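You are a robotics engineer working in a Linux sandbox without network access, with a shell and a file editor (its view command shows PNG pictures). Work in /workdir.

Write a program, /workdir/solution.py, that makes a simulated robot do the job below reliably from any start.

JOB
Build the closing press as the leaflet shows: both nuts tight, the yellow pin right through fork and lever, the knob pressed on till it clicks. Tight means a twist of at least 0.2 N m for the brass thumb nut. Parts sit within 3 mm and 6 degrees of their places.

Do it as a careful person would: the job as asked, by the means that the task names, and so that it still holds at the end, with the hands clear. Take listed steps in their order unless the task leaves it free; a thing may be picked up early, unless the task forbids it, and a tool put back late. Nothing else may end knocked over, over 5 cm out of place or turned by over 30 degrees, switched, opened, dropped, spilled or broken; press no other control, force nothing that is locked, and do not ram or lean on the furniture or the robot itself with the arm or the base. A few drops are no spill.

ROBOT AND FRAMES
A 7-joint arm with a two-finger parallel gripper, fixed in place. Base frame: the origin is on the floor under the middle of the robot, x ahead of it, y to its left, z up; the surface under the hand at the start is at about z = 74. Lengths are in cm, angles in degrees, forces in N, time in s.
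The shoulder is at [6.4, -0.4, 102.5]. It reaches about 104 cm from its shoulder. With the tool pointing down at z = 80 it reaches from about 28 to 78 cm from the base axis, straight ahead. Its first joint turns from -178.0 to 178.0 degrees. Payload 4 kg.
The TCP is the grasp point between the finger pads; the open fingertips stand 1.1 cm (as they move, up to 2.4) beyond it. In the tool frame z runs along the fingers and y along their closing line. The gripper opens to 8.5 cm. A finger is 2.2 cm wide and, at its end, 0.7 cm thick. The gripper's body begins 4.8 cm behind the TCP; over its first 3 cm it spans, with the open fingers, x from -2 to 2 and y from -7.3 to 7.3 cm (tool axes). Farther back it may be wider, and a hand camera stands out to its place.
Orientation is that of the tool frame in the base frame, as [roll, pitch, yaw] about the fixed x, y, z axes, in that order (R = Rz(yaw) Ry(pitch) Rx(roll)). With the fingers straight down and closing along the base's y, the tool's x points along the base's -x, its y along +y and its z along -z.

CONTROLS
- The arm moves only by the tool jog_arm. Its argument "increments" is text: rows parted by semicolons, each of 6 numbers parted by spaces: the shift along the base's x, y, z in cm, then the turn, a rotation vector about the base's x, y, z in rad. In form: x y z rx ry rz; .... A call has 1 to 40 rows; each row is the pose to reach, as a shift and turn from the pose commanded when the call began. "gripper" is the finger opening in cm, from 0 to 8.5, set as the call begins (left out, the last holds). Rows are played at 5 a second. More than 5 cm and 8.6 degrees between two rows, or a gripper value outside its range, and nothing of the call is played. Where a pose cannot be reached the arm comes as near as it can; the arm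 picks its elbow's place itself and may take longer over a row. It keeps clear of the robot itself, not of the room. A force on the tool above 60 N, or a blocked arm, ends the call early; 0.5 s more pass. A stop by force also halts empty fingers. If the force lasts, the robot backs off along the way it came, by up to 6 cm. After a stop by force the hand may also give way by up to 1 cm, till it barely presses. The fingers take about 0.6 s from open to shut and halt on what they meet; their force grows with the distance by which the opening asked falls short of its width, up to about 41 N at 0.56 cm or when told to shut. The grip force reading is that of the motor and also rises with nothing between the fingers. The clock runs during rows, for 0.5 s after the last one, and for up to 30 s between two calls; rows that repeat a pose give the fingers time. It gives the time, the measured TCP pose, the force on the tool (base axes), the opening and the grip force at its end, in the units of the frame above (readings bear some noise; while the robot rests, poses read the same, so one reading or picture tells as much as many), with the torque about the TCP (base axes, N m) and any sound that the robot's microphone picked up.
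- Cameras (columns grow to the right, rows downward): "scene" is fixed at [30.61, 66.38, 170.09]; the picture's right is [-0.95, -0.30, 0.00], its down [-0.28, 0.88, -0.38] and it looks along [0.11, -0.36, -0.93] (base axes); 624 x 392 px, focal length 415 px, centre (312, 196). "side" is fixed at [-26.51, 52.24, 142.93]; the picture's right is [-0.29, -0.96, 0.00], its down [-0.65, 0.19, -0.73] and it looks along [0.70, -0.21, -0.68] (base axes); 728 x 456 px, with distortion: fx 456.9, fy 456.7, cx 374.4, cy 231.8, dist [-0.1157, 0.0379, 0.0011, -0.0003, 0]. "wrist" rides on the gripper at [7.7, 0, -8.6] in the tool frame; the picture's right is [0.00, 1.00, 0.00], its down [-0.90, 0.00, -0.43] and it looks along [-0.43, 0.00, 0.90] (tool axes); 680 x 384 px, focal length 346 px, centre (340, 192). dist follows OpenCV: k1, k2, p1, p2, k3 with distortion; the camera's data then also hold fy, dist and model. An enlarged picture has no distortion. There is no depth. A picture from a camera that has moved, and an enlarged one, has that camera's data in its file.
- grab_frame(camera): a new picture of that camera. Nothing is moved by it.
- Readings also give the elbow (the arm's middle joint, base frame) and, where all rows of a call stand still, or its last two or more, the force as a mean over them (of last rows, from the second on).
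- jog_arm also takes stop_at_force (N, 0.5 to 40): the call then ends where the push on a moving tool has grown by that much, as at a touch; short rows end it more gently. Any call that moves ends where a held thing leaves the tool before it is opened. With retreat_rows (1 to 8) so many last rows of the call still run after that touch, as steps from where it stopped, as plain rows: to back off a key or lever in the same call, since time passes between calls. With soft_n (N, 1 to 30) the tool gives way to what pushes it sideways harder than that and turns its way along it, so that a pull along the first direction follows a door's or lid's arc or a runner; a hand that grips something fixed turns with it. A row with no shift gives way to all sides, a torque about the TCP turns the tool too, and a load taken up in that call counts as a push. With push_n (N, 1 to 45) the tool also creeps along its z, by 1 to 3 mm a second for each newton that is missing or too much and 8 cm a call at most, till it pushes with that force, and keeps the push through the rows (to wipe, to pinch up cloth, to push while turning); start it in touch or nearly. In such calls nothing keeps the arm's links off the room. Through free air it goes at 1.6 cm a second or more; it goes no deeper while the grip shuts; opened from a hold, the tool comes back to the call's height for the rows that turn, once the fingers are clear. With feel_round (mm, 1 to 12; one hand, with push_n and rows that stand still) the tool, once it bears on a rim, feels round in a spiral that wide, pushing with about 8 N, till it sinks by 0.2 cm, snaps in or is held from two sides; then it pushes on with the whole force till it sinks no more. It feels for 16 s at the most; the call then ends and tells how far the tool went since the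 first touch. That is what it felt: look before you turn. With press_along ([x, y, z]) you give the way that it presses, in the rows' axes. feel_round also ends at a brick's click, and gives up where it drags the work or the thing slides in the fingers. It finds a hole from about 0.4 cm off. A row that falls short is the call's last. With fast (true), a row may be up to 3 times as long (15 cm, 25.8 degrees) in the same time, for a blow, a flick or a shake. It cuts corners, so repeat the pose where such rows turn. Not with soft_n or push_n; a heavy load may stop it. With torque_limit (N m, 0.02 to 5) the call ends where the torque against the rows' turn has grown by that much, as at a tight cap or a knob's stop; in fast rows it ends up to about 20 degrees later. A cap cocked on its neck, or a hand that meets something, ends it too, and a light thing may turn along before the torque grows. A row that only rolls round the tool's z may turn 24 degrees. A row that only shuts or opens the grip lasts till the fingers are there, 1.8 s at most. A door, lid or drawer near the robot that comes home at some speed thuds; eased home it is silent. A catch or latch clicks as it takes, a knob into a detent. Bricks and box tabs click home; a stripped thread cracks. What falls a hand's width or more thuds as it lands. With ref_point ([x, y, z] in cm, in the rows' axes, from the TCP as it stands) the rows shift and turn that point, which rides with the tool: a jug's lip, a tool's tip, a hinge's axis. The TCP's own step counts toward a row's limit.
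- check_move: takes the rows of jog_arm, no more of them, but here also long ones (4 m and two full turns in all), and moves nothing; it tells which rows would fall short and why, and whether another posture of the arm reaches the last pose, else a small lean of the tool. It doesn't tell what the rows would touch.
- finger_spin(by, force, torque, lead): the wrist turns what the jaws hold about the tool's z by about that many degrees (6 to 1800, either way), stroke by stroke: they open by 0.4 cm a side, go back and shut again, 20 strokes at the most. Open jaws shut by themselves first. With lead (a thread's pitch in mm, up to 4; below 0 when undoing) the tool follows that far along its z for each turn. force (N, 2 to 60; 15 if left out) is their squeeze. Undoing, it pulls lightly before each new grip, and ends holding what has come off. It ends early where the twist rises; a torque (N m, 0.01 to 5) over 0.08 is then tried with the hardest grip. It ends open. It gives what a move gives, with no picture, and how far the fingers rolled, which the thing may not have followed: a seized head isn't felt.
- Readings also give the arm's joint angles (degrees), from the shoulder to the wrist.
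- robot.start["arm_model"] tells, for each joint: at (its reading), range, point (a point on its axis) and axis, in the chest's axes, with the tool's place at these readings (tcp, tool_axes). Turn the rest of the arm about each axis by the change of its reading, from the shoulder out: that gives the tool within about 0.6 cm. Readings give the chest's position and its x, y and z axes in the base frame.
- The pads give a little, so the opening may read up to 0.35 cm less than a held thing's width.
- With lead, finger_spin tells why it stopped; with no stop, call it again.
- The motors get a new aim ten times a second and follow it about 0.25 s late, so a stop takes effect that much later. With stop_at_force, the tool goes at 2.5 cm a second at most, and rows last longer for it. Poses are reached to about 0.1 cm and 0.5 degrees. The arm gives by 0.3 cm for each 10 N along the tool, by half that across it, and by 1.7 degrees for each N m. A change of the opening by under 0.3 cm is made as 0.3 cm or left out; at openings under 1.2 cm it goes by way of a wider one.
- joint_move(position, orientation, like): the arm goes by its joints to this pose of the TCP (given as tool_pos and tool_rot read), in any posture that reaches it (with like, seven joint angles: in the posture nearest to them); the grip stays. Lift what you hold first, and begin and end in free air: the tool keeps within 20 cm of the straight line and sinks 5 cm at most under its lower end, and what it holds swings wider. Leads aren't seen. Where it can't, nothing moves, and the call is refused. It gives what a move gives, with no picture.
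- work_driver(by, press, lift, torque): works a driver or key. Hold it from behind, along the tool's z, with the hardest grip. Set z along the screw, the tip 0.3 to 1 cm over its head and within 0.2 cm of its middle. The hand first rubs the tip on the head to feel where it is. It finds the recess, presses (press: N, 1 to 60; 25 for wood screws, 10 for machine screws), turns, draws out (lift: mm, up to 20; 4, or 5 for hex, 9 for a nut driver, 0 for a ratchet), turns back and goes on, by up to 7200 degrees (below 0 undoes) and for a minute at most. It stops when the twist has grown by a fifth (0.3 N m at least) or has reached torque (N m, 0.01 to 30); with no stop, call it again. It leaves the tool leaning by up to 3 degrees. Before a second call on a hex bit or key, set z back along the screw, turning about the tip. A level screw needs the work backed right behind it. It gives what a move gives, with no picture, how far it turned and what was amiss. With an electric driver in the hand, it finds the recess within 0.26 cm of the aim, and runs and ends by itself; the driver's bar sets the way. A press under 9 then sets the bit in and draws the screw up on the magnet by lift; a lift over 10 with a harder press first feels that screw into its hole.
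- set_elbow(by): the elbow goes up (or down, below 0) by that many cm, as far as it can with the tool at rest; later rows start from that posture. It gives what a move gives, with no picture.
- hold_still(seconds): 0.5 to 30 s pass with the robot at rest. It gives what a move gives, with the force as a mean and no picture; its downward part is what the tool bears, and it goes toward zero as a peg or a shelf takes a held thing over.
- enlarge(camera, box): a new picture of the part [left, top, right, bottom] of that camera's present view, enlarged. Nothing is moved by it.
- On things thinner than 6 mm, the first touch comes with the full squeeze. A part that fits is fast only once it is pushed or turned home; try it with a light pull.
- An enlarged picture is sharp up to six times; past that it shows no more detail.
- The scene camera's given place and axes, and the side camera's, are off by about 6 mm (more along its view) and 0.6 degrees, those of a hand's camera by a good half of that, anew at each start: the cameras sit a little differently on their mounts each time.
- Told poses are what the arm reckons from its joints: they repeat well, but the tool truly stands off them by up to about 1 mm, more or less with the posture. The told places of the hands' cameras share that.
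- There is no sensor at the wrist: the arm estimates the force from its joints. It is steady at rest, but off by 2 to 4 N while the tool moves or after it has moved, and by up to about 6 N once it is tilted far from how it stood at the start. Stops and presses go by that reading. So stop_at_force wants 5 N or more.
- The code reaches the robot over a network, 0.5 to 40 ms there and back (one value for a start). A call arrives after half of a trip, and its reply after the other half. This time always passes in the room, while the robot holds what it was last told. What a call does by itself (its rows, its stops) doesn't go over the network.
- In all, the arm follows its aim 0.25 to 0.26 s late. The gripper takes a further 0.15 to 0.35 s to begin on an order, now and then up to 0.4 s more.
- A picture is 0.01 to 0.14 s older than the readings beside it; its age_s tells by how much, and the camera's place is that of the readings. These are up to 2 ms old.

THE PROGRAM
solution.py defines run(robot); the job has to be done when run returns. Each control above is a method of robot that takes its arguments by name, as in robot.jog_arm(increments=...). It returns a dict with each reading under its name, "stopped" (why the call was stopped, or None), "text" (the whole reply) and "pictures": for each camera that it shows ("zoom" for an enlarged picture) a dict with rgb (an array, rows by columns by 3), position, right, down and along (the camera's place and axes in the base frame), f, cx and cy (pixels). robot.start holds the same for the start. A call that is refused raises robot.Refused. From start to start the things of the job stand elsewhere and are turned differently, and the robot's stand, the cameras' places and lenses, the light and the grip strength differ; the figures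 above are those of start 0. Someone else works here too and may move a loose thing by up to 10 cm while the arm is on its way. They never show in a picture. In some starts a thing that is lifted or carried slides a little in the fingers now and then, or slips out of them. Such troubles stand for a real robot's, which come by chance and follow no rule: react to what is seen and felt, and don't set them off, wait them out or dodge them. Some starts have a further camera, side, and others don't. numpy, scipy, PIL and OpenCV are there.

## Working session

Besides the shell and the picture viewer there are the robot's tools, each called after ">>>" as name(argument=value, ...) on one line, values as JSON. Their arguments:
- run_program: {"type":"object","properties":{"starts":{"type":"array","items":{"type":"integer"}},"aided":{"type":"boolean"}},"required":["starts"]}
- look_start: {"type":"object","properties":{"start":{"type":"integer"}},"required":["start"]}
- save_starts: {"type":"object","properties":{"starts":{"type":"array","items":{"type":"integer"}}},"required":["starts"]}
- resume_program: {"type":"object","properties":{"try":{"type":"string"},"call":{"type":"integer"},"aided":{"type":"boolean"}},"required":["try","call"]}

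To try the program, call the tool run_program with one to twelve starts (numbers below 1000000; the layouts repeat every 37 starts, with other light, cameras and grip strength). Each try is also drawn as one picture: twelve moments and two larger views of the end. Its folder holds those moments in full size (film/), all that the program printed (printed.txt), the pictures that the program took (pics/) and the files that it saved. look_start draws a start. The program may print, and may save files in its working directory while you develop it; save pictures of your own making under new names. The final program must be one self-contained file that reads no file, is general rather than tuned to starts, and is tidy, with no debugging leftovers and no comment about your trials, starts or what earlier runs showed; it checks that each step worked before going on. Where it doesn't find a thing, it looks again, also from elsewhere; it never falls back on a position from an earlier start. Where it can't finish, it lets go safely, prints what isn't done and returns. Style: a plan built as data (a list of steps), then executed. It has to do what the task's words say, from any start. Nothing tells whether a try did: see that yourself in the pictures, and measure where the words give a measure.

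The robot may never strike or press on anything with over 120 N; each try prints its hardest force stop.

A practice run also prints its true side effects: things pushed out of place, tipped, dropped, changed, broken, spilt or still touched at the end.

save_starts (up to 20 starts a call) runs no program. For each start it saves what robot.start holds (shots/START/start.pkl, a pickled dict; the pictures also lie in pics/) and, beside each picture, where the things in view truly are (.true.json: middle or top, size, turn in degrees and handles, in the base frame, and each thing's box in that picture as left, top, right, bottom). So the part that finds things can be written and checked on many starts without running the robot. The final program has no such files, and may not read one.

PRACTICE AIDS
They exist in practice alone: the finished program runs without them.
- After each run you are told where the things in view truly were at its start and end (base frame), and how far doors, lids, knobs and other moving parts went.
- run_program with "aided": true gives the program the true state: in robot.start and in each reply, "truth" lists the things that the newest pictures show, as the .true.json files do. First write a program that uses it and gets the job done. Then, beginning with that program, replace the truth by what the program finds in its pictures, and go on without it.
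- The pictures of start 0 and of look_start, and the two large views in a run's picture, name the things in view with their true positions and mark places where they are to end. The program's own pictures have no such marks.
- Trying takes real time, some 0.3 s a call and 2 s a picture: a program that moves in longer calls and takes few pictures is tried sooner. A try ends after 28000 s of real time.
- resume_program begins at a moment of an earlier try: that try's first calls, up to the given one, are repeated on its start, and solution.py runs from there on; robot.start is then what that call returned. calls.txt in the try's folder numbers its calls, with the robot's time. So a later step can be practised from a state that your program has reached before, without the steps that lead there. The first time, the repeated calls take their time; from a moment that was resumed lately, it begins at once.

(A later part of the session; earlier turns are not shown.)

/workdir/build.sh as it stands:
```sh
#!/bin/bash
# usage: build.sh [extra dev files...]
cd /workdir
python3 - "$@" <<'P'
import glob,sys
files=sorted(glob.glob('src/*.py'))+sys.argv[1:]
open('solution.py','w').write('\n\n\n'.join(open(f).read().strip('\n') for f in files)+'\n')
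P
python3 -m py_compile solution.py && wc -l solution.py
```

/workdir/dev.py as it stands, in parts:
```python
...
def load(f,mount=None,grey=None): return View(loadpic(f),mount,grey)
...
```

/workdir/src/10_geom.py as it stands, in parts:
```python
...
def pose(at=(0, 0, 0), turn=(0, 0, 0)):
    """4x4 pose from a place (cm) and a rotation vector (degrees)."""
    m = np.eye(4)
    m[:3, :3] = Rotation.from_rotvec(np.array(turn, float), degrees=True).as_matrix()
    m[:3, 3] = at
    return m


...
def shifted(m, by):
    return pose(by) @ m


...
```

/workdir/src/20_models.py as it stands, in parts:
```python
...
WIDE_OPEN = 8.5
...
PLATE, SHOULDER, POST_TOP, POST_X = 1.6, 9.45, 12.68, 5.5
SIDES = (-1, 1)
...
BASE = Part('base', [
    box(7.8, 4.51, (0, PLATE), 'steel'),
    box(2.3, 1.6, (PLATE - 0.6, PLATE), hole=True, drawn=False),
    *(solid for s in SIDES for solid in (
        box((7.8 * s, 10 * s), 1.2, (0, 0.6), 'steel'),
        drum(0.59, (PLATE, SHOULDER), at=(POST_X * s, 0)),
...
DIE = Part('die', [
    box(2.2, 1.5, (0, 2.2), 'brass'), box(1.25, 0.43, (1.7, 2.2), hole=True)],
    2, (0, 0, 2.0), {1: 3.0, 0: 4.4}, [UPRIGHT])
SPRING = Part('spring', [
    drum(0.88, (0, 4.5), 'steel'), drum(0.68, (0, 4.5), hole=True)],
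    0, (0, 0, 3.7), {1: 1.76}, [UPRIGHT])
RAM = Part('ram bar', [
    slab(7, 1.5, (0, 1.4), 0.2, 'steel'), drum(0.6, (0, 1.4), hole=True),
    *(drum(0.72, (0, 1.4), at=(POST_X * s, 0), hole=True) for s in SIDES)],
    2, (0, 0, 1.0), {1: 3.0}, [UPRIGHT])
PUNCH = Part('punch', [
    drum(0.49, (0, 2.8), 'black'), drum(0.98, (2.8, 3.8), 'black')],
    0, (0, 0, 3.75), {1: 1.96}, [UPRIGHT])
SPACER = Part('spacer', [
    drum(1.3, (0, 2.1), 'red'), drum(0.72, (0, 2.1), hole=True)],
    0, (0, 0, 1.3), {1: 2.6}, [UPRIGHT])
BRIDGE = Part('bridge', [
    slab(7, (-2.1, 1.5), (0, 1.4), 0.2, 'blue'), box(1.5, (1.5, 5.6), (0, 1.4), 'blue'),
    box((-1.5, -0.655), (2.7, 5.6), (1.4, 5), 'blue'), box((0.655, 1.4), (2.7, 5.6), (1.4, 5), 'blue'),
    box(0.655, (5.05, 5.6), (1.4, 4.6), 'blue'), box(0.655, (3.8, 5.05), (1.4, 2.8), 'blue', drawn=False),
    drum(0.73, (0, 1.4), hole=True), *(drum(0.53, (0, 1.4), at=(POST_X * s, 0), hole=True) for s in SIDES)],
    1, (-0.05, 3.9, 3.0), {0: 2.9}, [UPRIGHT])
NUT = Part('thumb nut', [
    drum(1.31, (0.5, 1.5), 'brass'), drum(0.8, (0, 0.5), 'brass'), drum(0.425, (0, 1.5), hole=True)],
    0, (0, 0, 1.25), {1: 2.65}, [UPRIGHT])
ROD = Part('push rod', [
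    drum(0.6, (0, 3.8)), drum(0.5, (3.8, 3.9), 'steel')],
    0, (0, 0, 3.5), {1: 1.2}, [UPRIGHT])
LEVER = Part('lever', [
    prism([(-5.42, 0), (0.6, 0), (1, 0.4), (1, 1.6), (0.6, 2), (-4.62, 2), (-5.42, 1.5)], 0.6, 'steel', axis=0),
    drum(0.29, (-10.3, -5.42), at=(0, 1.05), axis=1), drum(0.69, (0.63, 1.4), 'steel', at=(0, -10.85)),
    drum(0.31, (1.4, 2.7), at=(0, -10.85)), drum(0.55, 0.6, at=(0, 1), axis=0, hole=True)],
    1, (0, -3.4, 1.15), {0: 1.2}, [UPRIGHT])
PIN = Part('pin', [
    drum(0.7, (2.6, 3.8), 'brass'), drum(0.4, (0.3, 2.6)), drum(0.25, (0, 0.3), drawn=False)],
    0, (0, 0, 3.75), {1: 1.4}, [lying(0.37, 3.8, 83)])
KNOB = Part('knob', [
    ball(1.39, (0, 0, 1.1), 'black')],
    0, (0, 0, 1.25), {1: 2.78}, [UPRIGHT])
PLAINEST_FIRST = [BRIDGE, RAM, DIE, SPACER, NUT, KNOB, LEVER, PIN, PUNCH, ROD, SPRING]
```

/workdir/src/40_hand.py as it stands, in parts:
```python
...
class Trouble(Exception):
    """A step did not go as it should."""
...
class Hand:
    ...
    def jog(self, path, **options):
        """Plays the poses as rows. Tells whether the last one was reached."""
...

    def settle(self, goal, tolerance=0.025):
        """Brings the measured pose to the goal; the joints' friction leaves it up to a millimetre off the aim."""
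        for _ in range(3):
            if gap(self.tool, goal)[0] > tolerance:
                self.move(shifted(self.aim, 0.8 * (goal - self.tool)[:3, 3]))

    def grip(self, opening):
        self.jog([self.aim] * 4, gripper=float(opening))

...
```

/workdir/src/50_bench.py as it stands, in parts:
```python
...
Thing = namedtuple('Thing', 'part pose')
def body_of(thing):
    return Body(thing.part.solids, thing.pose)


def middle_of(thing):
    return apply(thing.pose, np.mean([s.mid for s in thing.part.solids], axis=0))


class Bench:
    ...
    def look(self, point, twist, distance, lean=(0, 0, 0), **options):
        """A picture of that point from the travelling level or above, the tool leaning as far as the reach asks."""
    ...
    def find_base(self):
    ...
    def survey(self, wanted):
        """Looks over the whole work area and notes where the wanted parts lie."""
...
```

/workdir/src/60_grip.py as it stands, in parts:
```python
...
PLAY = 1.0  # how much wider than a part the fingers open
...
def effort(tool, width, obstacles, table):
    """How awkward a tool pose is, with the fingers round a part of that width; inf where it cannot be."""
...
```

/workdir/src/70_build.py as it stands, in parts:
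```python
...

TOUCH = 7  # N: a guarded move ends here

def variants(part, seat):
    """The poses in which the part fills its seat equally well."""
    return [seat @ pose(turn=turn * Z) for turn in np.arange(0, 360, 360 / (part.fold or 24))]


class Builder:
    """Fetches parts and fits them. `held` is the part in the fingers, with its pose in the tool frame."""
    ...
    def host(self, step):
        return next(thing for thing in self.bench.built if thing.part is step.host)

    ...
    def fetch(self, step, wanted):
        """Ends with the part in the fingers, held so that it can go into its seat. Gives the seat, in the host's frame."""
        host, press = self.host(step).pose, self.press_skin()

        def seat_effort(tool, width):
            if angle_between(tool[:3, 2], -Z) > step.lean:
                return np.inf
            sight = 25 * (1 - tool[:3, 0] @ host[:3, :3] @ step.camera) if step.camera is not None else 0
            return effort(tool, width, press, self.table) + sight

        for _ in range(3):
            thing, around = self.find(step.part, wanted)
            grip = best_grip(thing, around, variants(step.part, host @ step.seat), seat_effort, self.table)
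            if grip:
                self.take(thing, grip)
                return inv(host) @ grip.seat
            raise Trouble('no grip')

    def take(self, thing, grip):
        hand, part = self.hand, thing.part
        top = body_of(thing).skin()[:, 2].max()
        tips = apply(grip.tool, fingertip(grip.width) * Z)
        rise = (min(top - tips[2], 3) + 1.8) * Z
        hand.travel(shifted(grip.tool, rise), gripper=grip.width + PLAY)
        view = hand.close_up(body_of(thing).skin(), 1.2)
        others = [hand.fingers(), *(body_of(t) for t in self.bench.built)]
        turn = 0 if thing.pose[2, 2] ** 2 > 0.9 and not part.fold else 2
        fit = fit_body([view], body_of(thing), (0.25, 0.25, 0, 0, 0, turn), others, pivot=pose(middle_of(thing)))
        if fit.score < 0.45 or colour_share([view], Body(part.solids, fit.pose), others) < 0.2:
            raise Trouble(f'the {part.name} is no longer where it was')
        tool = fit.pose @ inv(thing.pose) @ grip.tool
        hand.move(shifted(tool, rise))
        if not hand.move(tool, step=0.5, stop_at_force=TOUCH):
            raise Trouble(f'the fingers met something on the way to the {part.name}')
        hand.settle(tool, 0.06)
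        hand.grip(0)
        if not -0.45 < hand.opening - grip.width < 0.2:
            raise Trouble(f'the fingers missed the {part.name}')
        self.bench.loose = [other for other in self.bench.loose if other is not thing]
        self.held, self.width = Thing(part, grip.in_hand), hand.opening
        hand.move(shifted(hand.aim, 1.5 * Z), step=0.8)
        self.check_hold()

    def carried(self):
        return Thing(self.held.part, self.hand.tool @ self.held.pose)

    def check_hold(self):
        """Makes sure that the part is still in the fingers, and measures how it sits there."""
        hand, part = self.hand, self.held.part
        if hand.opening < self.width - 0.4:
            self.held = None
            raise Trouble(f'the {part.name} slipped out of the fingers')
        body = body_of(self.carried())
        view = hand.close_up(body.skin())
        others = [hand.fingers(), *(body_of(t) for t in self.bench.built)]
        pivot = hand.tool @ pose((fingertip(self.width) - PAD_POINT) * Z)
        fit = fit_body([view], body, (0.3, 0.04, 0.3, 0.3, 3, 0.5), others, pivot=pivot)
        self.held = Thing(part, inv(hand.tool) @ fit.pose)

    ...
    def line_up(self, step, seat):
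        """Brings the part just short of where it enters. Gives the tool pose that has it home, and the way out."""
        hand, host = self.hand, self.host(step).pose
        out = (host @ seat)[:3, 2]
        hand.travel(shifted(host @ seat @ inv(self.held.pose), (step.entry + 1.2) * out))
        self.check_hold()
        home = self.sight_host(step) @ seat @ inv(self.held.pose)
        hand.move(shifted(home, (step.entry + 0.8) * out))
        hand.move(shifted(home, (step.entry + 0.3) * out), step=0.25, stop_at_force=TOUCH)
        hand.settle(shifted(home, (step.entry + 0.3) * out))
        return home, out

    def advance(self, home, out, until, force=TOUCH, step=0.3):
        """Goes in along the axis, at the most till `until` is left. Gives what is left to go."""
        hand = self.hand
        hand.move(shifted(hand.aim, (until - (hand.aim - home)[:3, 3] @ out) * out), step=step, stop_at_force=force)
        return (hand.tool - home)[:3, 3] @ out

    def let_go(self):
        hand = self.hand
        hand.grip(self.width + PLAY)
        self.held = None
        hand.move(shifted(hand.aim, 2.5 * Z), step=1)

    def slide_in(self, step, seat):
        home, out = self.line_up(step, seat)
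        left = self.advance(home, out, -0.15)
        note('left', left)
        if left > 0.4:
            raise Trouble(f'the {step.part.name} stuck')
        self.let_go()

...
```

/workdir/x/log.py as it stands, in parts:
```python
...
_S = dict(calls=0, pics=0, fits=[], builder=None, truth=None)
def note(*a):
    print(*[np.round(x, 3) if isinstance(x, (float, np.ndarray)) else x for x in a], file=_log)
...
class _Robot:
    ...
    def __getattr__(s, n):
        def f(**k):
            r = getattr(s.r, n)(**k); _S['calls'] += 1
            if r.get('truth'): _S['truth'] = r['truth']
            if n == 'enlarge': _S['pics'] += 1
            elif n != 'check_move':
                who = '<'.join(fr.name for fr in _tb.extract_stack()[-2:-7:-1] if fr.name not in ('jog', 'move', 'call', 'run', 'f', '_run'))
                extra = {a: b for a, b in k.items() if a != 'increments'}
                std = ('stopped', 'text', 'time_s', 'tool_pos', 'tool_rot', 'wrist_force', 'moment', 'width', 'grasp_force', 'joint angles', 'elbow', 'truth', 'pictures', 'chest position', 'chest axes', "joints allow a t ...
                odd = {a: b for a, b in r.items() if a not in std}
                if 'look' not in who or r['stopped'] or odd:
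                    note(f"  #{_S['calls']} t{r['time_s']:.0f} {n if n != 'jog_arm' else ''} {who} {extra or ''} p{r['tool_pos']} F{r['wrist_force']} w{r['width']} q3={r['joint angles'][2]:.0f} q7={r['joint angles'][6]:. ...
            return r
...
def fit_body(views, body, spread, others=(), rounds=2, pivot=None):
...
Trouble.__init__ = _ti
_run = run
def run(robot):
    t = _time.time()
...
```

```bash
cd /workdir && python3 - <<'P'
import re
s=open('src/40_hand.py').read()
a=s.index("    def settle("); b=s.index("    def grip(")
s=s[:a]+s[b:]
open('src/40_hand.py','w').write(s)

s=open('src/70_build.py').read()
s=s.replace("        hand.settle(tool, 0.06)\n","").replace("        hand.settle(shifted(home, (step.entry + 0.3) * out))\n","")
s=s.replace("TOUCH = 7  # N: a guarded move ends here","TOUCH, FIRM = 7, 15  # N: where a guarded move ends, in free air and in a fit")
s=s.replace("variants(step.part, host @ step.seat), seat_effort","variants(step.part, host @ step.seat), seat_effort")
s=s.replace("            return effort(tool, width, press, self.table) + sight","            return effort(shifted(tool, step.drop * Z), width, press, self.table) + sight")
s=s.replace("force=TOUCH, step=0.3","force=FIRM, step=0.3")
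a=s.index("    def slide_in("); 
s=s[:a]+'''    def feel(self, out, force):
        """Feels round for the hole and pushes on, giving way sideways."""
        self.hand.jog([self.hand.aim] * 5, push_n=force, feel_round=3, press_along=(-out).tolist())

    def slide_in(self, step, seat):
        home, out = self.line_up(step, seat)
        left = self.advance(home, out, step.drop - 0.15)
        note('left', left)
        if left > step.drop + 0.2:
            self.feel(out, 10)
            note(self.hand.reply['text'])
            left = self.advance(home, out, step.drop - 0.15)
            note('left', left)
        if left > step.drop + 0.4:
            raise Trouble(f'the {step.part.name} stuck')
        self.let_go()

    def inspect(self, step, seat):
        """Looks at the fitted part from two sides and takes it into the press if it sits where it should."""
        bench, hand = self.bench, self.hand
        thing = Thing(step.part, self.host(step).pose @ seat)
        side = np.sign(hand.reply['joint angles'][6]) or 1
        views = [bench.look(middle_of(thing), side * 70, 26, 30 * s * X - 28 * Y, gripper=WIDE_OPEN) for s in SIDES]
        others = [body_of(t) for t in bench.built]
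        fit = fit_body(views, body_of(thing), (0.15, 0.15, 0.4, 2, 2, 2), others, pivot=pose(middle_of(thing)))
        bench.built.append(Thing(step.part, thing.pose))


# seat: the part's pose in the frame of its host; entry: how far it travels from where it enters to its seat;
# lean: how far the tool may lean there; camera: the side, in the host's frame, from which the seat shows best.
Step = namedtuple('Step', 'name part host seat entry fit lean camera drop', defaults=(Builder.slide_in, 50, None, 0))

PLAN = [
    Step('die into the pocket', DIE, BASE, pose((0, 0, 0.8)), 0.8, camera=-Y),
    Step('left spring', SPRING, BASE, pose((-POST_X, 0, PLATE)), 11.1, drop=1.6),
    Step('right spring', SPRING, BASE, pose((POST_X, 0, PLATE)), 11.1, drop=1.6),
    Step('ram bar onto the posts', RAM, BASE, pose((0, 0, 6.1)), 6.6),
    Step('punch into the ram bar', PUNCH, RAM, pose((0, 0, -1.4)), 2.8),
    Step('left spacer', SPACER, BASE, pose((-POST_X, 0, 7.5)), 5.2),
    Step('right spacer', SPACER, BASE, pose((POST_X, 0, 7.5)), 5.2),
    Step('bridge onto the posts', BRIDGE, BASE, pose((0, 0, 9.6)), 3.1),
]


def set_up(builder):
    builder.bench.find_base()
    builder.bench.survey([step.part for step in PLAN] + [NUT, NUT, ROD, LEVER, PIN, KNOB])


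def do_step(builder, index):
    step = PLAN[index]
    seat = builder.fetch(step, [s.part for s in PLAN[index:]])
    step.fit(builder, step, seat)
    builder.inspect(step, seat)


def run(robot):
    builder = Builder(robot)
    set_up(builder)
    for index in range(len(PLAN)):
        do_step(builder, index)
'''
s=s.replace(", camera=-Y),","),")
open('src/70_build.py','w').write(s)

s=open('x/log.py').read()
s=s.replace("_run = run\n",'''_PARTS = {p.name: p for p in [BASE] + PLAINEST_FIRST}
def _dump(b, tag):
    th = lambda L: [(t.part.name, t.pose) for t in L]
    _pickle.dump(dict(call=_S['calls'], frame=b.bench.frame, built=th(b.bench.built), loose=th(b.bench.loose), mount=b.hand.mount, grey=b.hand.grey, ceiling=b.hand.ceiling, aim=b.hand.aim,
                      held=b.held and th([b.held]), width=b.width), open(f'state_{tag}.pkl', 'wb'))
def _restore(b, run, tag):
    d = _pickle.load(open(f'/workdir/runs/{run}/state_{tag}.pkl', 'rb')); th = lambda L: [Thing(_PARTS[n], p) for n, p in L]
    b.bench.frame, b.bench.built, b.bench.loose = d['frame'], th(d['built']), th(d['loose'])
    b.hand.mount, b.hand.grey, b.hand.ceiling, b.hand.aim = d['mount'], d['grey'], d['ceiling'], d['aim']
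    b.held, b.width = d['held'] and th(d['held'])[0], d['width']; _S['calls'] = d['call']
_do_step = do_step
def do_step(b, index):
    note('STEP', index, PLAN[index].name, 'call', _S['calls']); _dump(b, index); _do_step(b, index); _dump(b, index + 1); note('DONE', index, 'call', _S['calls'])
_run = run
''')
s=s.replace("""extra = {a: b for a, b in k.items() if a != 'increments'}""","""extra = {a: (np.round(b, 2).tolist()) for a, b in k.items() if a not in ('increments', 'like', 'orientation')}""")
s=s.replace("""'chest axes', ""","""'chest axes', 'mean force', """)
s=s.replace("""r['stopped'] or '', odd or '')""","""(r['stopped'] or '').replace("the force on the tool changed by as much as was asked; the commanded pose now lies on the row's line, as far along as the tool got", 'touch'), odd or '')""")
s=s.replace("""if 'look' not in who or r['stopped'] or odd:""","""if ('look' not in who and 'travel' not in who) or r['stopped'] or odd or abs(r['joint angles'][2]) > 45:""")
open('x/log.py','w').write(s)
P
./build.sh x/log.py; head -5 runs/012_start3/calls.txt; sed -n 95,100p runs/012_start3/calls.txt | cut -c1-150
```

```text
1281 solution.py
1 3.4 s jog_arm
2 10.2 s joint_move
3 14.5 s jog_arm
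4 14.6 s enlarge
5 17.3 s jog_arm
95 141.9 s jog_arm
96 142.6 s jog_arm
97 146.4 s jog_arm
```

>>> run_program(starts=[3], aided=true)

```text
start 3: the program ran to its end; ended at 97 s after 55 calls; force stops 0; side effects: none; picture: runs/015_start3/film.png
truly, at the start (base frame, cm): brass die middle [60.9, 21.5, 75.1], turned -21.0 degrees; ram bar middle [38.5, 28.1, 74.7], turned -98.0 degrees; black punch middle [52.2, -9.1, 75.9], turned 127.0 degrees; blue bridge middle [37.5, 0.6, 76.5], turned -54.0 degrees; push rod middle [55.8, 26.3, 75.9], turned -74.0 degrees; steel lever middle [28.8, 45.6, 75.4], turned 168.0 degrees; yellow pivot pin middle [62.0, 5.3, 74.6], turned 11.0 degrees; return spring middle [40.8, 16.4, 76.2], turned -21.0 degrees; red spacer middle [62.1, 11.0, 75.0], turned -92.0 degrees; return spring middle [35.8, 14.9, 76.2], turned -173.0 degrees; red spacer middle [55.6, 5.7, 75.0], turned -102.0 degrees; black ball knob middle [27.9, 20.4, 75.3], turned -63.0 degrees; brass thumb nut middle [45.9, 36.1, 74.7], turned 126.0 degrees; brass thumb nut middle [53.7, 35.7, 74.7], turned -59.0 degrees; pin rack middle [54.0, -2.5, 75.1], turned -90.0 degrees; leaflet middle [77.1, 21.0, 87.3], turned -94.0 degrees
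truly, at the end (base frame, cm): brass die middle [61.8, 19.7, 75.1], turned -69.0 degrees; ram bar middle [38.5, 28.1, 74.7], turned -98.0 degrees; black punch middle [52.2, -9.1, 75.9], turned 127.0 degrees; blue bridge middle [37.5, 0.6, 76.5], turned -54.0 degrees; push rod middle [55.8, 26.3, 75.9], turned -74.0 degrees; steel lever middle [28.8, 45.6, 75.4], turned 168.0 degrees; yellow pivot pin middle [62.0, 5.3, 74.6], turned 11.0 degrees; return spring middle [40.8, 16.4, 76.2], turned -21.0 degrees; red spacer middle [62.1, 11.0, 75.0], turned -92.0 degrees; return spring middle [35.8, 14.9, 76.2], turned -173.0 degrees; red spacer middle [55.6, 5.7, 75.0], turned -102.0 degrees; black ball knob middle [27.9, 20.4, 75.3], turned -63.0 degrees; brass thumb nut middle [45.9, 36.1, 74.7], turned 126.0 degrees; brass thumb nut middle [53.7, 35.7, 74.7], turned -59.0 degrees; leaflet middle [77.1, 21.0, 87.3], turned -94.0 degrees; pin rack middle [54.0, -2.5, 75.1], turned -90.0 degrees
Trouble the arm did not get through (stopped in row 8: the held thing left the tool; the commanded pose is now the measured one)
real 40 cpu 13 pics 25
```

```bash
cd /workdir && cat runs/015_start3/log.txt | cut -c1-240
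```

```text
  #1 t3  travel<unfold<find_base<set_up {'gripper': 8.5} p[51.94, 2.26, 114.02] F[0.9, -0.5, 1.6] w8.52 q3=110 q7=78  
  #2 t10 joint_move unfold<find_base<set_up {'position': [51.95, 2.21, 114.0]} p[51.95, 2.15, 113.99] F[-0.2, 0.3, 0.4] w8.52 q3=7 q7=102  
 fit0 confirm_base base score 0.90 n460 d[0.3  0.22 0.13] r[ 0.   0.  -0.6] 
  #30 t57  travel<look<survey<set_up  p[60.21, -5.89, 106.17] F[1.2, 0.7, 0.8] w8.52 q3=50 q7=-59  
  #32 t60  travel<look<survey<set_up  p[35.12, -6.06, 106.23] F[1.2, -0.2, -0.6] w8.52 q3=53 q7=-78  
STEP 0 die into the pocket call 41
  #42 t81  travel<look<examine<find {'gripper': 8.5} p[60.97, 21.25, 99.03] F[0.1, 1.2, 0.5] w8.52 q3=47 q7=-76  
 fit1 examine die score 0.84 n517 d[-0.01 -0.11 -0.16] r[ 0.   0.  -0.5] truth-fit [0.06 0.08 0.13] tilt 0 yaw -21.0
 grip cost 65 pick [np.float64(138.0), array([-3., -4.,  0.])] place [np.float64(71.0), array([-5.,  2.,  0.])] r 58.777 8621 cpu 0.164
 fit2 take die score 0.92 n478 d[0.1  0.07 0.  ] r[0.  0.  0.4] truth-fit [-0.04  0.    0.13] tilt 0 yaw -21.0
  #50 t91  take<fetch<do_step  p[60.83, 21.65, 80.24] F[0.3, 0.4, -0.5] w4.05 q3=-2 q7=132  
  #51 t93  take<fetch<do_step {'stop_at_force': 7} p[60.75, 21.66, 77.33] F[1.0, 0.0, 1.2] w4.05 q3=-2 q7=132  
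  #52 t94  grip<take<fetch<do_step {'gripper': 0.0} p[60.76, 21.65, 77.35] F[0.7, -0.4, 1.3] w3.0 q3=-2 q7=132  
  #53 t95  take<fetch<do_step  p[60.76, 21.64, 78.89] F[1.7, 0.7, -2.7] w3.0 q3=-2 q7=132  
 fit3 check_hold die score 0.95 n497 d[-0.04  0.06 -0.07] r[-0.1 -0.6 -0.3] truth-fit [ 0.05 -0.03  0.05] tilt 0 yaw -20.0
  #55 t98  travel<line_up<slide_in<do_step  p[57.92, 19.87, 97.13] F[1.4, 0.4, 0.3] w0.0 q3=2 q7=116 stopped in row 8: the held thing left the tool; the commanded pose is now the measured one {'heard': 'thud', 'stopped in row 8': 'the held 
TROUBLE the arm did not get through (stopped in row 8: the held thing left the tool; the commanded pose is now the measured one)
```

```bash
cd /workdir
python3 - <<'P'
s=open('src/70_build.py').read()
s=s.replace('''    seat = builder.fetch(step, [s.part for s in PLAN[index:]])
    step.fit(builder, step, seat)
    builder.inspect(step, seat)
''','''    for _ in range(4):
        try:
            seat = builder.fetch(step, [s.part for s in PLAN[index:]])
            step.fit(builder, step, seat)
            builder.inspect(step, seat)
            return
        except Trouble:
            builder.recover()
    raise Trouble('gave up')
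''')
s=s.replace('''    def inspect(''','''    def recover(self):
        hand = self.hand
        if self.held and hand.opening < self.width - 0.4:
            at = self.carried().pose
            self.bench.loose.insert(0, Thing(self.held.part, pose([*at[:2, 3], self.table])))
            self.held = None
        if self.held:
            raise Trouble('still held')
        hand.grip(min(hand.opening + PLAY, WIDE_OPEN))

    def inspect(''')
s=s.replace('''            self.held = None
            raise Trouble(f'the {part.name} slipped''','''            raise Trouble(f'the {part.name} slipped''')
open('src/70_build.py','w').write(s)
P
./build.sh x/log.py
```

```text
1296 solution.py
```

>>> run_program(starts=[3,7], aided=true)

```text
start 3: the program ran to its end; ended at 458 s after 258 calls; force stops 0; side effects: press bridge is still touched; picture: runs/016_start3/film.png
truly, at the start (base frame, cm): brass die middle [60.9, 21.5, 75.1], turned -21.0 degrees; ram bar middle [38.5, 28.1, 74.7], turned -98.0 degrees; black punch middle [52.2, -9.1, 75.9], turned 127.0 degrees; blue bridge middle [37.5, 0.6, 76.5], turned -54.0 degrees; push rod middle [55.8, 26.3, 75.9], turned -74.0 degrees; steel lever middle [28.8, 45.6, 75.4], turned 168.0 degrees; yellow pivot pin middle [62.0, 5.3, 74.6], turned 11.0 degrees; return spring middle [40.8, 16.4, 76.2], turned -21.0 degrees; red spacer middle [62.1, 11.0, 75.0], turned -92.0 degrees; return spring middle [35.8, 14.9, 76.2], turned -173.0 degrees; red spacer middle [55.6, 5.7, 75.0], turned -102.0 degrees; black ball knob middle [27.9, 20.4, 75.3], turned -63.0 degrees; brass thumb nut middle [45.9, 36.1, 74.7], turned 126.0 degrees; brass thumb nut middle [53.7, 35.7, 74.7], turned -59.0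 degrees; pin rack middle [54.0, -2.5, 75.1], turned -90.0 degrees; leaflet middle [77.1, 21.0, 87.3], turned -94.0 degrees
truly, at the end (base frame, cm): brass die middle [51.0, 15.5, 75.9], turned -91.0 degrees; ram bar middle [51.0, 15.5, 80.8], turned -90.0 degrees; black punch middle [50.9, 15.5, 80.6], turned -145.0 degrees; blue bridge middle [52.9, 15.5, 87.6], turned -90.0 degrees; push rod middle [55.8, 26.3, 75.9], turned -74.0 degrees; steel lever middle [28.8, 45.6, 75.4], turned 168.0 degrees; yellow pivot pin middle [62.0, 5.3, 74.6], turned 11.0 degrees; return spring middle [51.0, 21.0, 77.8], turned -33.0 degrees; red spacer middle [50.9, 10.0, 82.5], turned 118.0 degrees; return spring middle [51.0, 10.0, 77.8], turned 171.0 degrees; red spacer middle [51.0, 21.0, 82.5], turned 1.0 degrees; black ball knob middle [27.9, 20.4, 75.3], turned -63.0 degrees; brass thumb nut middle [45.9, 36.1, 74.7], turned 126.0 degrees; brass thumb nut middle [53.7, 35.7, 74.7], turned -59.0 degrees; pin rack middle [54.0, -2.5, 75.1], turned -90.0 degrees; leaflet middle [77.1, 21.0, 87.3], turned -94.0 degrees
Trouble still held
real 219 cpu 25 pics 95

start 7: the program ran to its end; ended at 361 s after 231 calls; force stops 0; side effects: none; picture: runs/016_start7/film.png
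truly, at the start (base frame, cm): brass die middle [40.7, 34.3, 75.1], turned -128.0 degrees; ram bar middle [23.6, 38.2, 74.7], turned 138.0 degrees; black punch middle [46.0, 61.9, 75.9], turned 89.0 degrees; blue bridge middle [53.2, 25.0, 76.5], turned -42.0 degrees; push rod middle [60.5, 44.3, 75.9], turned 8.0 degrees; steel lever middle [22.1, 48.9, 75.4], turned -132.0 degrees; yellow pivot pin middle [65.7, 33.7, 74.6], turned 174.0 degrees; return spring middle [32.4, 39.6, 76.2], turned 95.0 degrees; red spacer middle [30.3, 46.9, 75.0], turned -11.0 degrees; return spring middle [42.6, 65.9, 76.2], turned -6.0 degrees; red spacer middle [34.0, 32.9, 75.0], turned -131.0 degrees; black ball knob middle [28.3, 58.3, 75.3], turned -63.0 degrees; brass thumb nut middle [34.3, 61.9, 74.7], turned 163.0 degrees; brass thumb nut middle [38.5, 41.3, 74.7], turned -37.0 degrees
truly, at the end (base frame, cm): brass die middle [46.3, 47.1, 75.9], turned -45.0 degrees; ram bar middle [46.3, 47.1, 80.8], turned 135.0 degrees; black punch middle [46.0, 61.9, 75.9], turned 89.0 degrees; blue bridge middle [53.2, 25.0, 76.5], turned -42.0 degrees; push rod middle [60.5, 44.3, 75.9], turned 8.0 degrees; steel lever middle [22.1, 48.9, 75.4], turned -132.0 degrees; yellow pivot pin middle [65.7, 33.7, 74.6], turned 174.0 degrees; return spring middle [42.4, 50.9, 77.8], turned 83.0 degrees; red spacer middle [30.3, 46.9, 75.0], turned -11.0 degrees; return spring middle [50.2, 43.1, 77.8], turned -29.0 degrees; red spacer middle [34.0, 32.9, 75.0], turned -131.0 degrees; black ball knob middle [28.3, 58.3, 75.3], turned -63.0 degrees; brass thumb nut middle [34.3, 61.9, 74.7], turned 163.0 degrees; brass thumb nut middle [38.5, 41.3, 74.7], turned -37.0 degrees; leaflet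 middle [67.9, 62.2, 87.3], turned -52.0 degrees; grey outlet spout middle [21.0, 70.2, 78.3], turned -45.0 degrees
Trouble gave up
real 176 cpu 28 pics 99
```

```bash
cd /workdir && grep -v "take<fetch\|line_up<slide\|let_go<\|travel<look" runs/016_start3/log.txt | cut -c1-200; echo; grep -v "take<fetch\|line_up<slide\|let_go<\|travel<look" runs/016_start7/log.txt | cut -c1-200 | tail -42
```

```text
  #1 t3  travel<unfold<find_base<set_up {'gripper': 8.5} p[52.02, 2.26, 114.0] F[0.8, -0.6, 1.7] w8.52 q3=110 q7=78  
  #2 t10 joint_move unfold<find_base<set_up {'position': [51.95, 2.21, 114.0]} p[51.91, 2.21, 114.01] F[-0.2, 0.5, 0.5] w8.52 q3=5 q7=102  
 fit0 confirm_base base score 0.90 n460 d[0.14 0.18 0.16] r[ 0.   0.  -0.6] 
STEP 0 die into the pocket call 41
 fit1 examine die score 0.85 n524 d[ 0.01 -0.13  0.04] r[ 0.   0.  -0.4] truth-fit [ 0.06  0.1  -0.03] tilt 0 yaw -21.0
 grip cost 65 pick [np.float64(138.0), array([-3., -4.,  0.])] place [np.float64(71.0), array([-5.,  2.,  0.])] r 58.767 8651 cpu 0.157
 fit2 take die score 0.90 n479 d[0.04 0.11 0.  ] r[ 0.   0.  -0.1] truth-fit [ 0.02 -0.02 -0.03] tilt 0 yaw -21.0
 fit3 check_hold die score 0.92 n495 d[-0.06  0.04  0.16] r[ 1.1 -1.8 -0.9] truth-fit [-0.01 -0.01  0.04] tilt 2 yaw -21.0
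 fit4 check_hold die score 0.91 n162 d[-0.02  0.02 -0.  ] r[ 0.5  0.2 -0.7] truth-fit [0.04 0.06 0.08] tilt 1 yaw -90.0
 fit5 sight_host base score 0.89 n275 d[0.06 0.04 0.03] r[ 0.  0. -0.] 
  #60 t104  advance<slide_in<do_step {'stop_at_force': 15} p[50.91, 15.58, 79.02] F[-3.3, -3.2, 12.0] w3.0 q3=11 q7=73  
left 0.55
  #61 t110  feel<slide_in<do_step<do_step {'push_n': 10, 'feel_round': 3, 'press_along': [-0.0, -0.0, -1.0]} p[50.85, 15.58, 78.38] F[1.4, 1.2, -0.7] w3.0 q3=11 q7=72 stopped in row 5: it sank and bea
time_s: 110.0
tool_pos: [50.85, 15.58, 78.38]
tool_rot: [177.8, 4.0, 88.9]
wrist_force: [1.4, 1.2, -0.7]
mean force: [-2.55, -1.63, 6.4]
moment: [-0.22, 0.32, -0.01]
width: 3.0
grasp_force: 43.3
joint angles: [29.4, 41.6, 11.3, 101.0, -4.8, 37.6, 71.9]
elbow: [30.7, 13.31, 133.91]
joints allow a turn about the tool's z of: [300.0, -160.0]
the tool went since the first touch: [-0.05, 0.0, -0.62]
chest position: [0.01, -0.01, 102.49]
chest axes: [[1.0, 0.0, 0.0], [0.0, 1.0, 0.0], [0.0, 0.0, 1.0]]
stopped in row 5: it sank and bears again, or is held from two sides; the commanded pose is now the measured one
  #62 t111  advance<slide_in<do_step {'stop_at_force': 15} p[50.85, 15.58, 78.38] F[1.8, 1.0, -1.3] w3.0 q3=11 q7=72  
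left -0.09
 fit6 inspect die score 0.92 n242 d[-0.06  0.06  0.07] r[-0.1 -0.3 -2. ] truth-fit [ 0.17 -0.03 -0.06] tilt 0 yaw -91.0
DONE 0 call 68
STEP 1 left spring call 68
 fit7 examine spring score 0.89 n332 d[-0.04 -0.02 -0.06] r[0. 0. 0.] truth-fit [0.14 0.05 0.03] tilt 0 yaw -21.0
 grip cost 35 pick [np.float64(20.0), array([-0., -0.,  0.])] place [np.float64(5.0), array([-0., -0.,  0.])] r 38.322 9878 cpu 0.453
 fit8 take spring score 0.81 n375 d[0.08 0.02 0.  ] r[0. 0. 0.] truth-fit [0.06 0.03 0.03] tilt 0 yaw -21.0
 fit9 check_hold spring score 0.76 n286 d[0.01 0.04 0.2 ] r[ 0.1 -3.3  0. ] truth-fit [0.14 0.19 0.22] tilt 0 yaw -23.0
 fit10 check_hold spring score 0.77 n283 d[ 0.02  0.   -0.04] r[0. 0. 0.] truth-fit [0.13 0.08 0.26] tilt 3 yaw -38.0
 fit11 sight_host base score 0.88 n557 d[ 0.13 -0.01  0.01] r[ 0.  0. -0.] 
  #87 t150  advance<slide_in<do_step {'stop_at_force': 15} p[50.93, 20.83, 88.71] F[1.2, 0.6, 0.6] w1.68 q3=7 q7=9 stopped in row 17: touch {'stopped in row 17': "the force on the tool changed by as m
left 7.68
  #88 t172  feel<slide_in<do_step<do_step {'push_n': 10, 'feel_round': 3, 'press_along': [-0.0, -0.0, -1.0]} p[50.75, 20.84, 81.8] F[-0.1, 1.2, 8.4] w1.68 q3=4 q7=11  {'the tool went since the first t
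time_s: 172.1
tool_pos: [50.75, 20.84, 81.8]
tool_rot: [-179.2, -3.8, 30.2]
wrist_force: [-0.1, 1.2, 8.4]
mean force: [0.36, 1.3, 6.1]
moment: [-0.1, 0.14, -0.15]
width: 1.68
grasp_force: 43.8
joint angles: [26.5, 37.9, 3.8, 99.1, -5.6, 39.5, 10.8]
elbow: [29.4, 11.1, 135.6]
joints allow a turn about the tool's z of: [230.0, -220.0]
the tool went since the first touch: [-0.11, -0.05, -0.01]
chest position: [-0.01, -0.01, 102.49]
chest axes: [[1.0, 0.0, 0.0002], [0.0, 1.0, 0.0001], [-0.0002, -0.0001, 1.0]]
  #89 t173  advance<slide_in<do_step {'stop_at_force': 15} p[50.74, 20.85, 81.93] F[4.5, 3.4, -1.8] w1.68 q3=4 q7=11  
left 0.9
 fit12 inspect spring score 0.84 n171 d[0.04 0.22 0.04] r[0.1 0.2 0. ] truth-fit [ 0.11 -0.19 -0.08] tilt 0 yaw -33.0
DONE 1 call 95
STEP 2 right spring call 95
 fit13 examine spring score 0.91 n337 d[-0.04  0.06 -0.09] r[0. 0. 0.] truth-fit [0.03 0.04 0.05] tilt 0 yaw -173.0
 grip cost 35 pick [np.float64(3.0), array([-0., -0.,  0.])] place [np.float64(3.0), array([-0., -0.,  0.])] r 33.27 10575 cpu 0.383
 fit14 take spring score 0.78 n375 d[0.06 0.07 0.  ] r[0. 0. 0.] truth-fit [-0.03 -0.03  0.05] tilt 0 yaw -173.0
 fit15 check_hold spring score 0.78 n269 d[ 0.03  0.02 -0.11] r[ 0.1 -2.9  0. ] truth-fit [0.3  0.12 0.41] tilt 0 yaw -173.0
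 fit16 check_hold spring score 0.73 n265 d[ 0.03 -0.01 -0.1 ] r[-0.4  0.1 -0.1] truth-fit [0.27 0.06 0.35] tilt 3 yaw 173.0
 fit17 sight_host base score 0.93 n485 d[-0.01  0.01  0.02] r[ 0.  0. -0.] 
  #114 t216  advance<slide_in<do_step {'stop_at_force': 15} p[50.66, 9.93, 81.85] F[2.7, -0.1, 3.8] w1.68 q3=-19 q7=-13  
left 1.169
 fit18 inspect spring score 0.82 n146 d[-0.05  0.17 -0.01] r[-0.2 -0.9  0. ] truth-fit [ 0.13 -0.15 -0.02] tilt 0 yaw 171.0
DONE 2 call 120
STEP 3 ram bar onto the posts call 120
 fit19 examine ram bar score 0.80 n1016 d[-0.1  -0.09  0.02] r[ 0.   0.  -0.3] truth-fit [ 0.04  0.04 -0.01] tilt 0 yaw -98.0
 grip cost 18 pick [np.float64(41.0), array([-0., -0.,  0.])] place [np.float64(71.0), array([-0., -0.,  0.])] r 42.902 8852 cpu 0.009
 fit20 take ram bar score 0.94 n387 d[ 0.03  0.03 -0.  ] r[0. 0. 0.] truth-fit [ 0.01  0.01 -0.01] tilt 0 yaw -98.0
 fit21 check_hold ram bar score 0.98 n325 d[ 0.1   0.01 -0.25] r[ 0.   0.5 -0.2] truth-fit [-0.02  0.01 -0.07] tilt 0 yaw -98.0
 fit22 check_hold ram bar score 0.95 n327 d[0.   0.   0.01] r[-0.  -0.2  0. ] truth-fit [ 0.06  0.   -0.05] tilt 1 yaw -90.0
 fit23 sight_host base score 1.00 n226 d[0.07 0.05 0.07] r[ 0.  0. -0.] 
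  #140 t263  advance<slide_in<do_step {'stop_at_force': 15} p[50.9, 15.43, 82.47] F[1.5, -0.2, 11.9] w3.0 q3=-14 q7=60  
left 0.04
 fit24 inspect ram bar score 0.82 n719 d[-0.07  0.07  0.12] r[-0.1  0.  -0.1] truth-fit [ 0.19 -0.05 -0.11] tilt 0 yaw -90.0
DONE 3 call 146
STEP 4 punch into the ram bar call 146
 fit25 examine punch score 0.93 n192 d[ 0.08  0.11 -0.  ] r[0. 0. 0.] truth-fit [ 0.07 -0.03  0.02] tilt 0 yaw 127.0
 grip cost 41 pick [np.float64(-64.0), array([-0.,  0.,  0.])] place [np.float64(-4.0), array([-0.,  0.,  0.])] r 47.017 8951 cpu 0.546
 fit26 take punch score 0.78 n316 d[-0.01 -0.05  0.  ] r[0. 0. 0.] truth-fit [0.07 0.03 0.02] tilt 0 yaw 127.0
 fit27 check_hold punch score 0.52 n378 d[-0.17 -0.02 -0.17] r[ 0.1 -1.3  0. ] truth-fit [ 0.19 -0.26  0.27] tilt 4 yaw 127.0
 fit28 check_hold punch score 0.53 n352 d[ 0.12 -0.02 -0.17] r[0. 0. 0.] truth-fit [0.19 0.12 0.12] tilt 4 yaw -143.0
 fit29 sight_host ram bar score 0.97 n458 d[ 0.05 -0.01  0.09] r[ 0.  0. -0.] truth-fit [ 0.07  0.04 -0.07] tilt 0 yaw -90.0
  #165 t299  advance<slide_in<do_step {'stop_at_force': 15} p[50.79, 15.43, 83.91] F[1.9, -0.3, 1.8] w2.01 q3=9 q7=3 stopped in row 11: touch {'stopped in row 11': "the force on the tool changed by as
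left 0.153
 fit30 inspect punch score 0.82 n88 d[ 0.01  0.09 -0.06] r[-0.2 -0.7  0. ] truth-fit [ 0.   -0.06  0.07] tilt 0 yaw -145.0
DONE 4 call 171
STEP 5 left spacer call 171
 fit31 examine spacer score 0.92 n333 d[ 0.07 -0.02 -0.04] r[0. 0. 0.] truth-fit [ 0.07  0.04 -0.  ] tilt 0 yaw -102.0
 grip cost 29 pick [np.float64(-82.0), array([-0.,  0.,  0.])] place [np.float64(5.0), array([-0., -0.,  0.])] r 49.854 10488 cpu 0.405
 fit32 take spacer score 0.79 n440 d[-0.02  0.04  0.  ] r[0. 0. 0.] truth-fit [ 0.09  0.   -0.  ] tilt 0 yaw -102.0
 fit33 check_hold spacer score 0.76 n348 d[ 0.02 -0.   -0.  ] r[-0.   1.9  0. ] truth-fit [ 0.08 -0.12  0.13] tilt 0 yaw -104.0
 fit34 check_hold spacer score 0.78 n349 d[-0.03  0.01  0.03] r[ 0.3 -0.2 -0. ] truth-fit [0.17 0.03 0.18] tilt 2 yaw 1.0
 fit35 sight_host base score 0.89 n384 d[0.09 0.01 0.01] r[ 0.  0. -0.] 
  #190 t338  advance<slide_in<do_step {'stop_at_force': 15} p[50.88, 20.99, 84.29] F[3.7, -0.5, 3.3] w2.55 q3=-4 q7=2  
left -0.072
 fit36 inspect spacer score 0.95 n182 d[ 0.02  0.09 -0.02] r[0.8 0.5 0. ] truth-fit [ 0.13 -0.06 -0.02] tilt 0 yaw 1.0
DONE 5 call 196
STEP 6 right spacer call 196
 fit37 examine spacer score 0.92 n336 d[ 0.02 -0.02 -0.06] r[0. 0. 0.] truth-fit [ 0.06 -0.02  0.02] tilt 0 yaw -92.0
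 grip cost 38 pick [np.float64(139.0), array([ 0., -0.,  0.])] place [np.float64(-12.0), array([-0.,  0.,  0.])] r 57.11 12415 cpu 0.704
 fit38 take spacer score 0.81 n440 d[0.11 0.02 0.  ] r[0. 0. 0.] truth-fit [-0.05 -0.04  0.02] tilt 0 yaw -92.0
 fit39 check_hold spacer score 0.78 n379 d[-0.24  0.02 -0.01] r[ 0.1 -0.3 -0. ] truth-fit [ 0.01 -0.02  0.09] tilt 0 yaw -92.0
 fit40 check_hold spacer score 0.80 n378 d[-0.1   0.01 -0.  ] r[-0.1  1.8 -0. ] truth-fit [0.19 0.05 0.11] tilt 0 yaw 118.0
 fit41 sight_host base score 0.94 n312 d[-0.02 -0.02  0.02] r[ 0.  0. -0.] 
  #216 t385  advance<slide_in<do_step {'stop_at_force': 15} p[51.13, 10.0, 84.23] F[4.3, 0.3, 1.2] w2.55 q3=0 q7=-11  
left -0.103
 fit42 inspect spacer score 0.94 n180 d[-0.07  0.1  -0.06] r[1.1 1.4 0. ] truth-fit [ 0.05 -0.07  0.02] tilt 0 yaw 118.0
DONE 6 call 222
STEP 7 bridge onto the posts call 222
 fit43 examine bridge score 0.88 n1359 d[0.05 0.09 0.07] r[ 0.   0.  -0.4] truth-fit [ 0.06  0.09 -0.06] tilt 0 yaw -54.0
 grip cost 17 pick [np.float64(33.0), array([-0., -0.,  0.])] place [np.float64(-17.0), array([-0.,  0.,  0.])] r 33.202 7200 cpu 0.008
 fit44 take bridge score 0.90 n389 d[0.05 0.04 0.  ] r[ 0.  0. -0.] truth-fit [ 0.01  0.05 -0.06] tilt 0 yaw -54.0
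 fit45 check_hold bridge score 0.86 n243 d[0.18 0.02 0.09] r[ 0.   0.3 -0.5] truth-fit [0.03 0.03 0.03] tilt 0 yaw -54.0
TROUBLE the arm did not get through (stopped in row 4: the held thing left the tool; the commanded pose is now the measured one)
  #237 t423  grip<recover<do_step<do_step {'gripper': 1.0} p[38.95, 1.85, 92.45] F[0.4, 0.2, 0.4] w0.99 q3=23 q7=40  
 fit46 examine bridge score 0.12 n1305 d[-0.1  -0.33 -0.02] r[ 0.   0.  -5.7] truth-fit [2.07 0.61 0.03] tilt 0 yaw -48.0
 fit47 examine bridge score 0.85 n1304 d[ 0.07 -0.01  0.01] r[0.  0.  1.8] truth-fit [ 0.12  0.05 -0.  ] tilt 0 yaw -48.0
 grip cost 17 pick [np.float64(37.0), array([-0., -0.,  0.])] place [np.float64(-17.0), array([-0.,  0.,  0.])] r 33.48 7228 cpu 0.008
 fit48 take bridge score 0.86 n391 d[ 0.07 -0.01  0.  ] r[ 0.  0. -0.] truth-fit [ 0.04  0.06 -0.  ] tilt 0 yaw -48.0
 fit49 check_hold bridge score 0.85 n237 d[ 0.24 -0.   -0.1 ] r[ 0.2  0.  -0.5] truth-fit [ 0.05  0.04 -0.04] tilt 0 yaw -48.0
 fit50 check_hold bridge score 0.87 n237 d[-0.03  0.02  0.01] r[ 0.1 -0.1 -0. ] truth-fit [0.11 0.1  0.01] tilt 0 yaw -90.0
 fit51 sight_host base score 0.98 n262 d[-0.01 -0.01  0.  ] r[ 0.  0. -0.] 
  #256 t453  advance<slide_in<do_step {'stop_at_force': 15} p[54.66, 15.56, 90.59] F[0.4, 0.6, -1.3] w2.88 q3=19 q7=-8 stopped in row 7: touch {'stopped in row 7': "the force on the tool changed by as
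left 2.573
  #257 t456  feel<slide_in<do_step<do_step {'push_n': 10, 'feel_round': 3, 'press_along': [-0.0, -0.0, -1.0]} p[54.74, 15.52, 89.27] F[0.4, 0.1, -1.1] w2.88 q3=18 q7=-7 stopped in row 5: it sank and b
time_s: 456.2
tool_pos: [54.74, 15.52, 89.27]
tool_rot: [-179.9, 0.0, 0.1]
wrist_force: [0.4, 0.1, -1.1]
mean force: [0.34, 0.78, 3.78]
moment: [-0.09, -0.11, 0.07]
width: 2.88
grasp_force: 44.1
joint angles: [28.8, 35.9, 18.5, 86.8, -12.6, 59.2, -7.0]
elbow: [28.09, 11.51, 136.4]
joints allow a turn about the tool's z of: [200.0, -240.0]
the tool went since the first touch: [0.04, -0.06, -1.23]
chest position: [0.01, -0.01, 102.49]
chest axes: [[1.0, 0.0, 0.0], [0.0, 1.0, 0.0], [0.0, 0.0, 1.0]]
stopped in row 5: it sank and bears again, or is held from two sides; the commanded pose is now the measured one
  #258 t458  advance<slide_in<do_step {'stop_at_force': 15} p[54.74, 15.53, 89.26] F[-0.6, 0.1, -1.5] w2.88 q3=18 q7=-7 stopped in row 5: touch {'stopped in row 5': "the force on the tool changed by a
left 1.243
TROUBLE the bridge stuck
TROUBLE still held

STEP 2 right spring call 93
 fit13 examine spring score 0.07 n332 d[-0.5  -0.35 -0.01] r[0. 0. 0.] truth-fit [37.2   2.87 -0.16] tilt 0 yaw -6.0
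 fit14 examine spring score 0.06 n331 d[-0.18 -0.11  0.  ] r[0. 0. 0.] truth-fit [37.08  2.64 -0.16] tilt 0 yaw -6.0
 fit15 examine spring score 0.90 n277 d[ 0.01 -0.01 -0.19] r[0. 0. 0.] truth-fit [0.06 0.01 0.02] tilt 0 yaw -6.0
 grip cost 56 pick [np.float64(-1.0), array([ -0., -10.,   0.])] place [np.float64(1.0), array([  0., -10.,   0.])] r 75.067 6198 cpu 0.349
 fit16 take spring score 0.80 n374 d[ 0.02 -0.04 -0.  ] r[0. 0. 0.] truth-fit [0.04 0.06 0.02] tilt 0 yaw -6.0
 fit17 check_hold spring score 0.80 n270 d[ 0.18  0.01 -0.23] r[-0.3 -2.7 -0.1] truth-fit [ 0.05  0.03 -0.16] tilt 0 yaw -6.0
 fit18 check_hold spring score 0.81 n275 d[-0.06 -0.04  0.09] r[-0.   2.2 -0. ] truth-fit [ 0.05 -0.02 -0.02] tilt 3 yaw -21.0
 fit19 sight_host base score 0.97 n434 d[ 0.05  0.03 -0.  ] r[0. 0. 0.] 
  #172 t278  advance<slide_in<do_step {'stop_at_force': 15} p[49.87, 42.93, 82.27] F[0.9, -1.3, 0.8] w1.68 q3=-24 q7=-17  
left 1.462
 fit20 inspect spring score 0.88 n148 d[-0.02 -0.06 -0.13] r[ 1.1  0.3 -0. ] truth-fit [ 0.11 -0.01 -0.03] tilt 0 yaw -29.0
DONE 2 call 178
STEP 3 ram bar onto the posts call 178
 fit21 examine ram bar score 0.84 n1034 d[ 0.05 -0.03  0.13] r[ 0.   0.  -0.8] truth-fit [-0.03 -0.03 -0.25] tilt 0 yaw 138.0
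 grip cost 19 pick [np.float64(73.0), array([-0., -0.,  0.])] place [np.float64(85.0), array([-0., -0.,  0.])] r 42.102 5383 cpu 0.008
 fit22 take ram bar score 0.94 n379 d[-0.04  0.01 -0.  ] r[ 0.   0.  -0.1] truth-fit [ 0.01 -0.04 -0.25] tilt 0 yaw 138.0
 fit23 check_hold ram bar score 0.93 n355 d[-0.06  0.01  0.07] r[0.  0.2 0.2] truth-fit [ 0.07 -0.04 -0.21] tilt 0 yaw 138.0
 fit24 check_hold ram bar score 0.93 n370 d[-0.01 -0.03  0.06] r[ 0.  -0.4 -0. ] truth-fit [ 0.04 -0.02 -0.17] tilt 0 yaw 135.0
 fit25 sight_host base score 1.00 n177 d[-0.    0.02  0.08] r[0. 0. 0.] 
  #197 t315  advance<slide_in<do_step {'stop_at_force': 15} p[46.2, 47.15, 82.91] F[1.1, -1.0, 1.8] w3.0 q3=-57 q7=58  
left -0.019
 fit26 inspect ram bar score 0.87 n707 d[ 0.05  0.01 -0.18] r[ 0.2 -0.9 -0. ] truth-fit [0.02 0.02 0.07] tilt 0 yaw 135.0
DONE 3 call 203
STEP 4 punch into the ram bar call 203
 fit27 examine punch score 0.92 n172 d[ 0.15  0.07 -0.12] r[0. 0. 0.] truth-fit [ 0.06 -0.    0.  ] tilt 0 yaw 89.0
 no grip
TROUBLE no grip
  #210 t334  grip<recover<do_step<do_step {'gripper': 8.5} p[43.83, 58.14, 99.55] F[0.9, 1.1, -1.1] w8.52 q3=-28 q7=-103  
 fit28 examine punch score 0.91 n172 d[-0.03  0.02 -0.11] r[0. 0. 0.] truth-fit [ 0.09 -0.03  0.11] tilt 0 yaw 89.0
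 no grip
TROUBLE no grip
  #217 t343  grip<recover<do_step<do_step {'gripper': 8.5} p[43.39, 58.64, 99.46] F[0.6, 0.0, -0.8] w8.52 q3=-55 q7=80  
 fit29 examine punch score 0.93 n178 d[ 0.02 -0.02  0.01] r[0. 0. 0.] truth-fit [ 0.07 -0.01  0.1 ] tilt 0 yaw 89.0
 no grip
TROUBLE no grip
  #224 t352  grip<recover<do_step<do_step {'gripper': 8.5} p[43.96, 58.28, 99.32] F[1.5, 0.7, 0.2] w8.52 q3=-28 q7=-104  
 fit30 examine punch score 0.91 n175 d[-0.01  0.03 -0.06] r[0. 0. 0.] truth-fit [ 0.08 -0.04  0.16] tilt 0 yaw 89.0
 no grip
TROUBLE no grip
  #231 t361  grip<recover<do_step<do_step {'gripper': 8.5} p[43.35, 58.66, 99.38] F[0.7, 0.4, -1.1] w8.49 q3=-55 q7=80  
TROUBLE gave up
```

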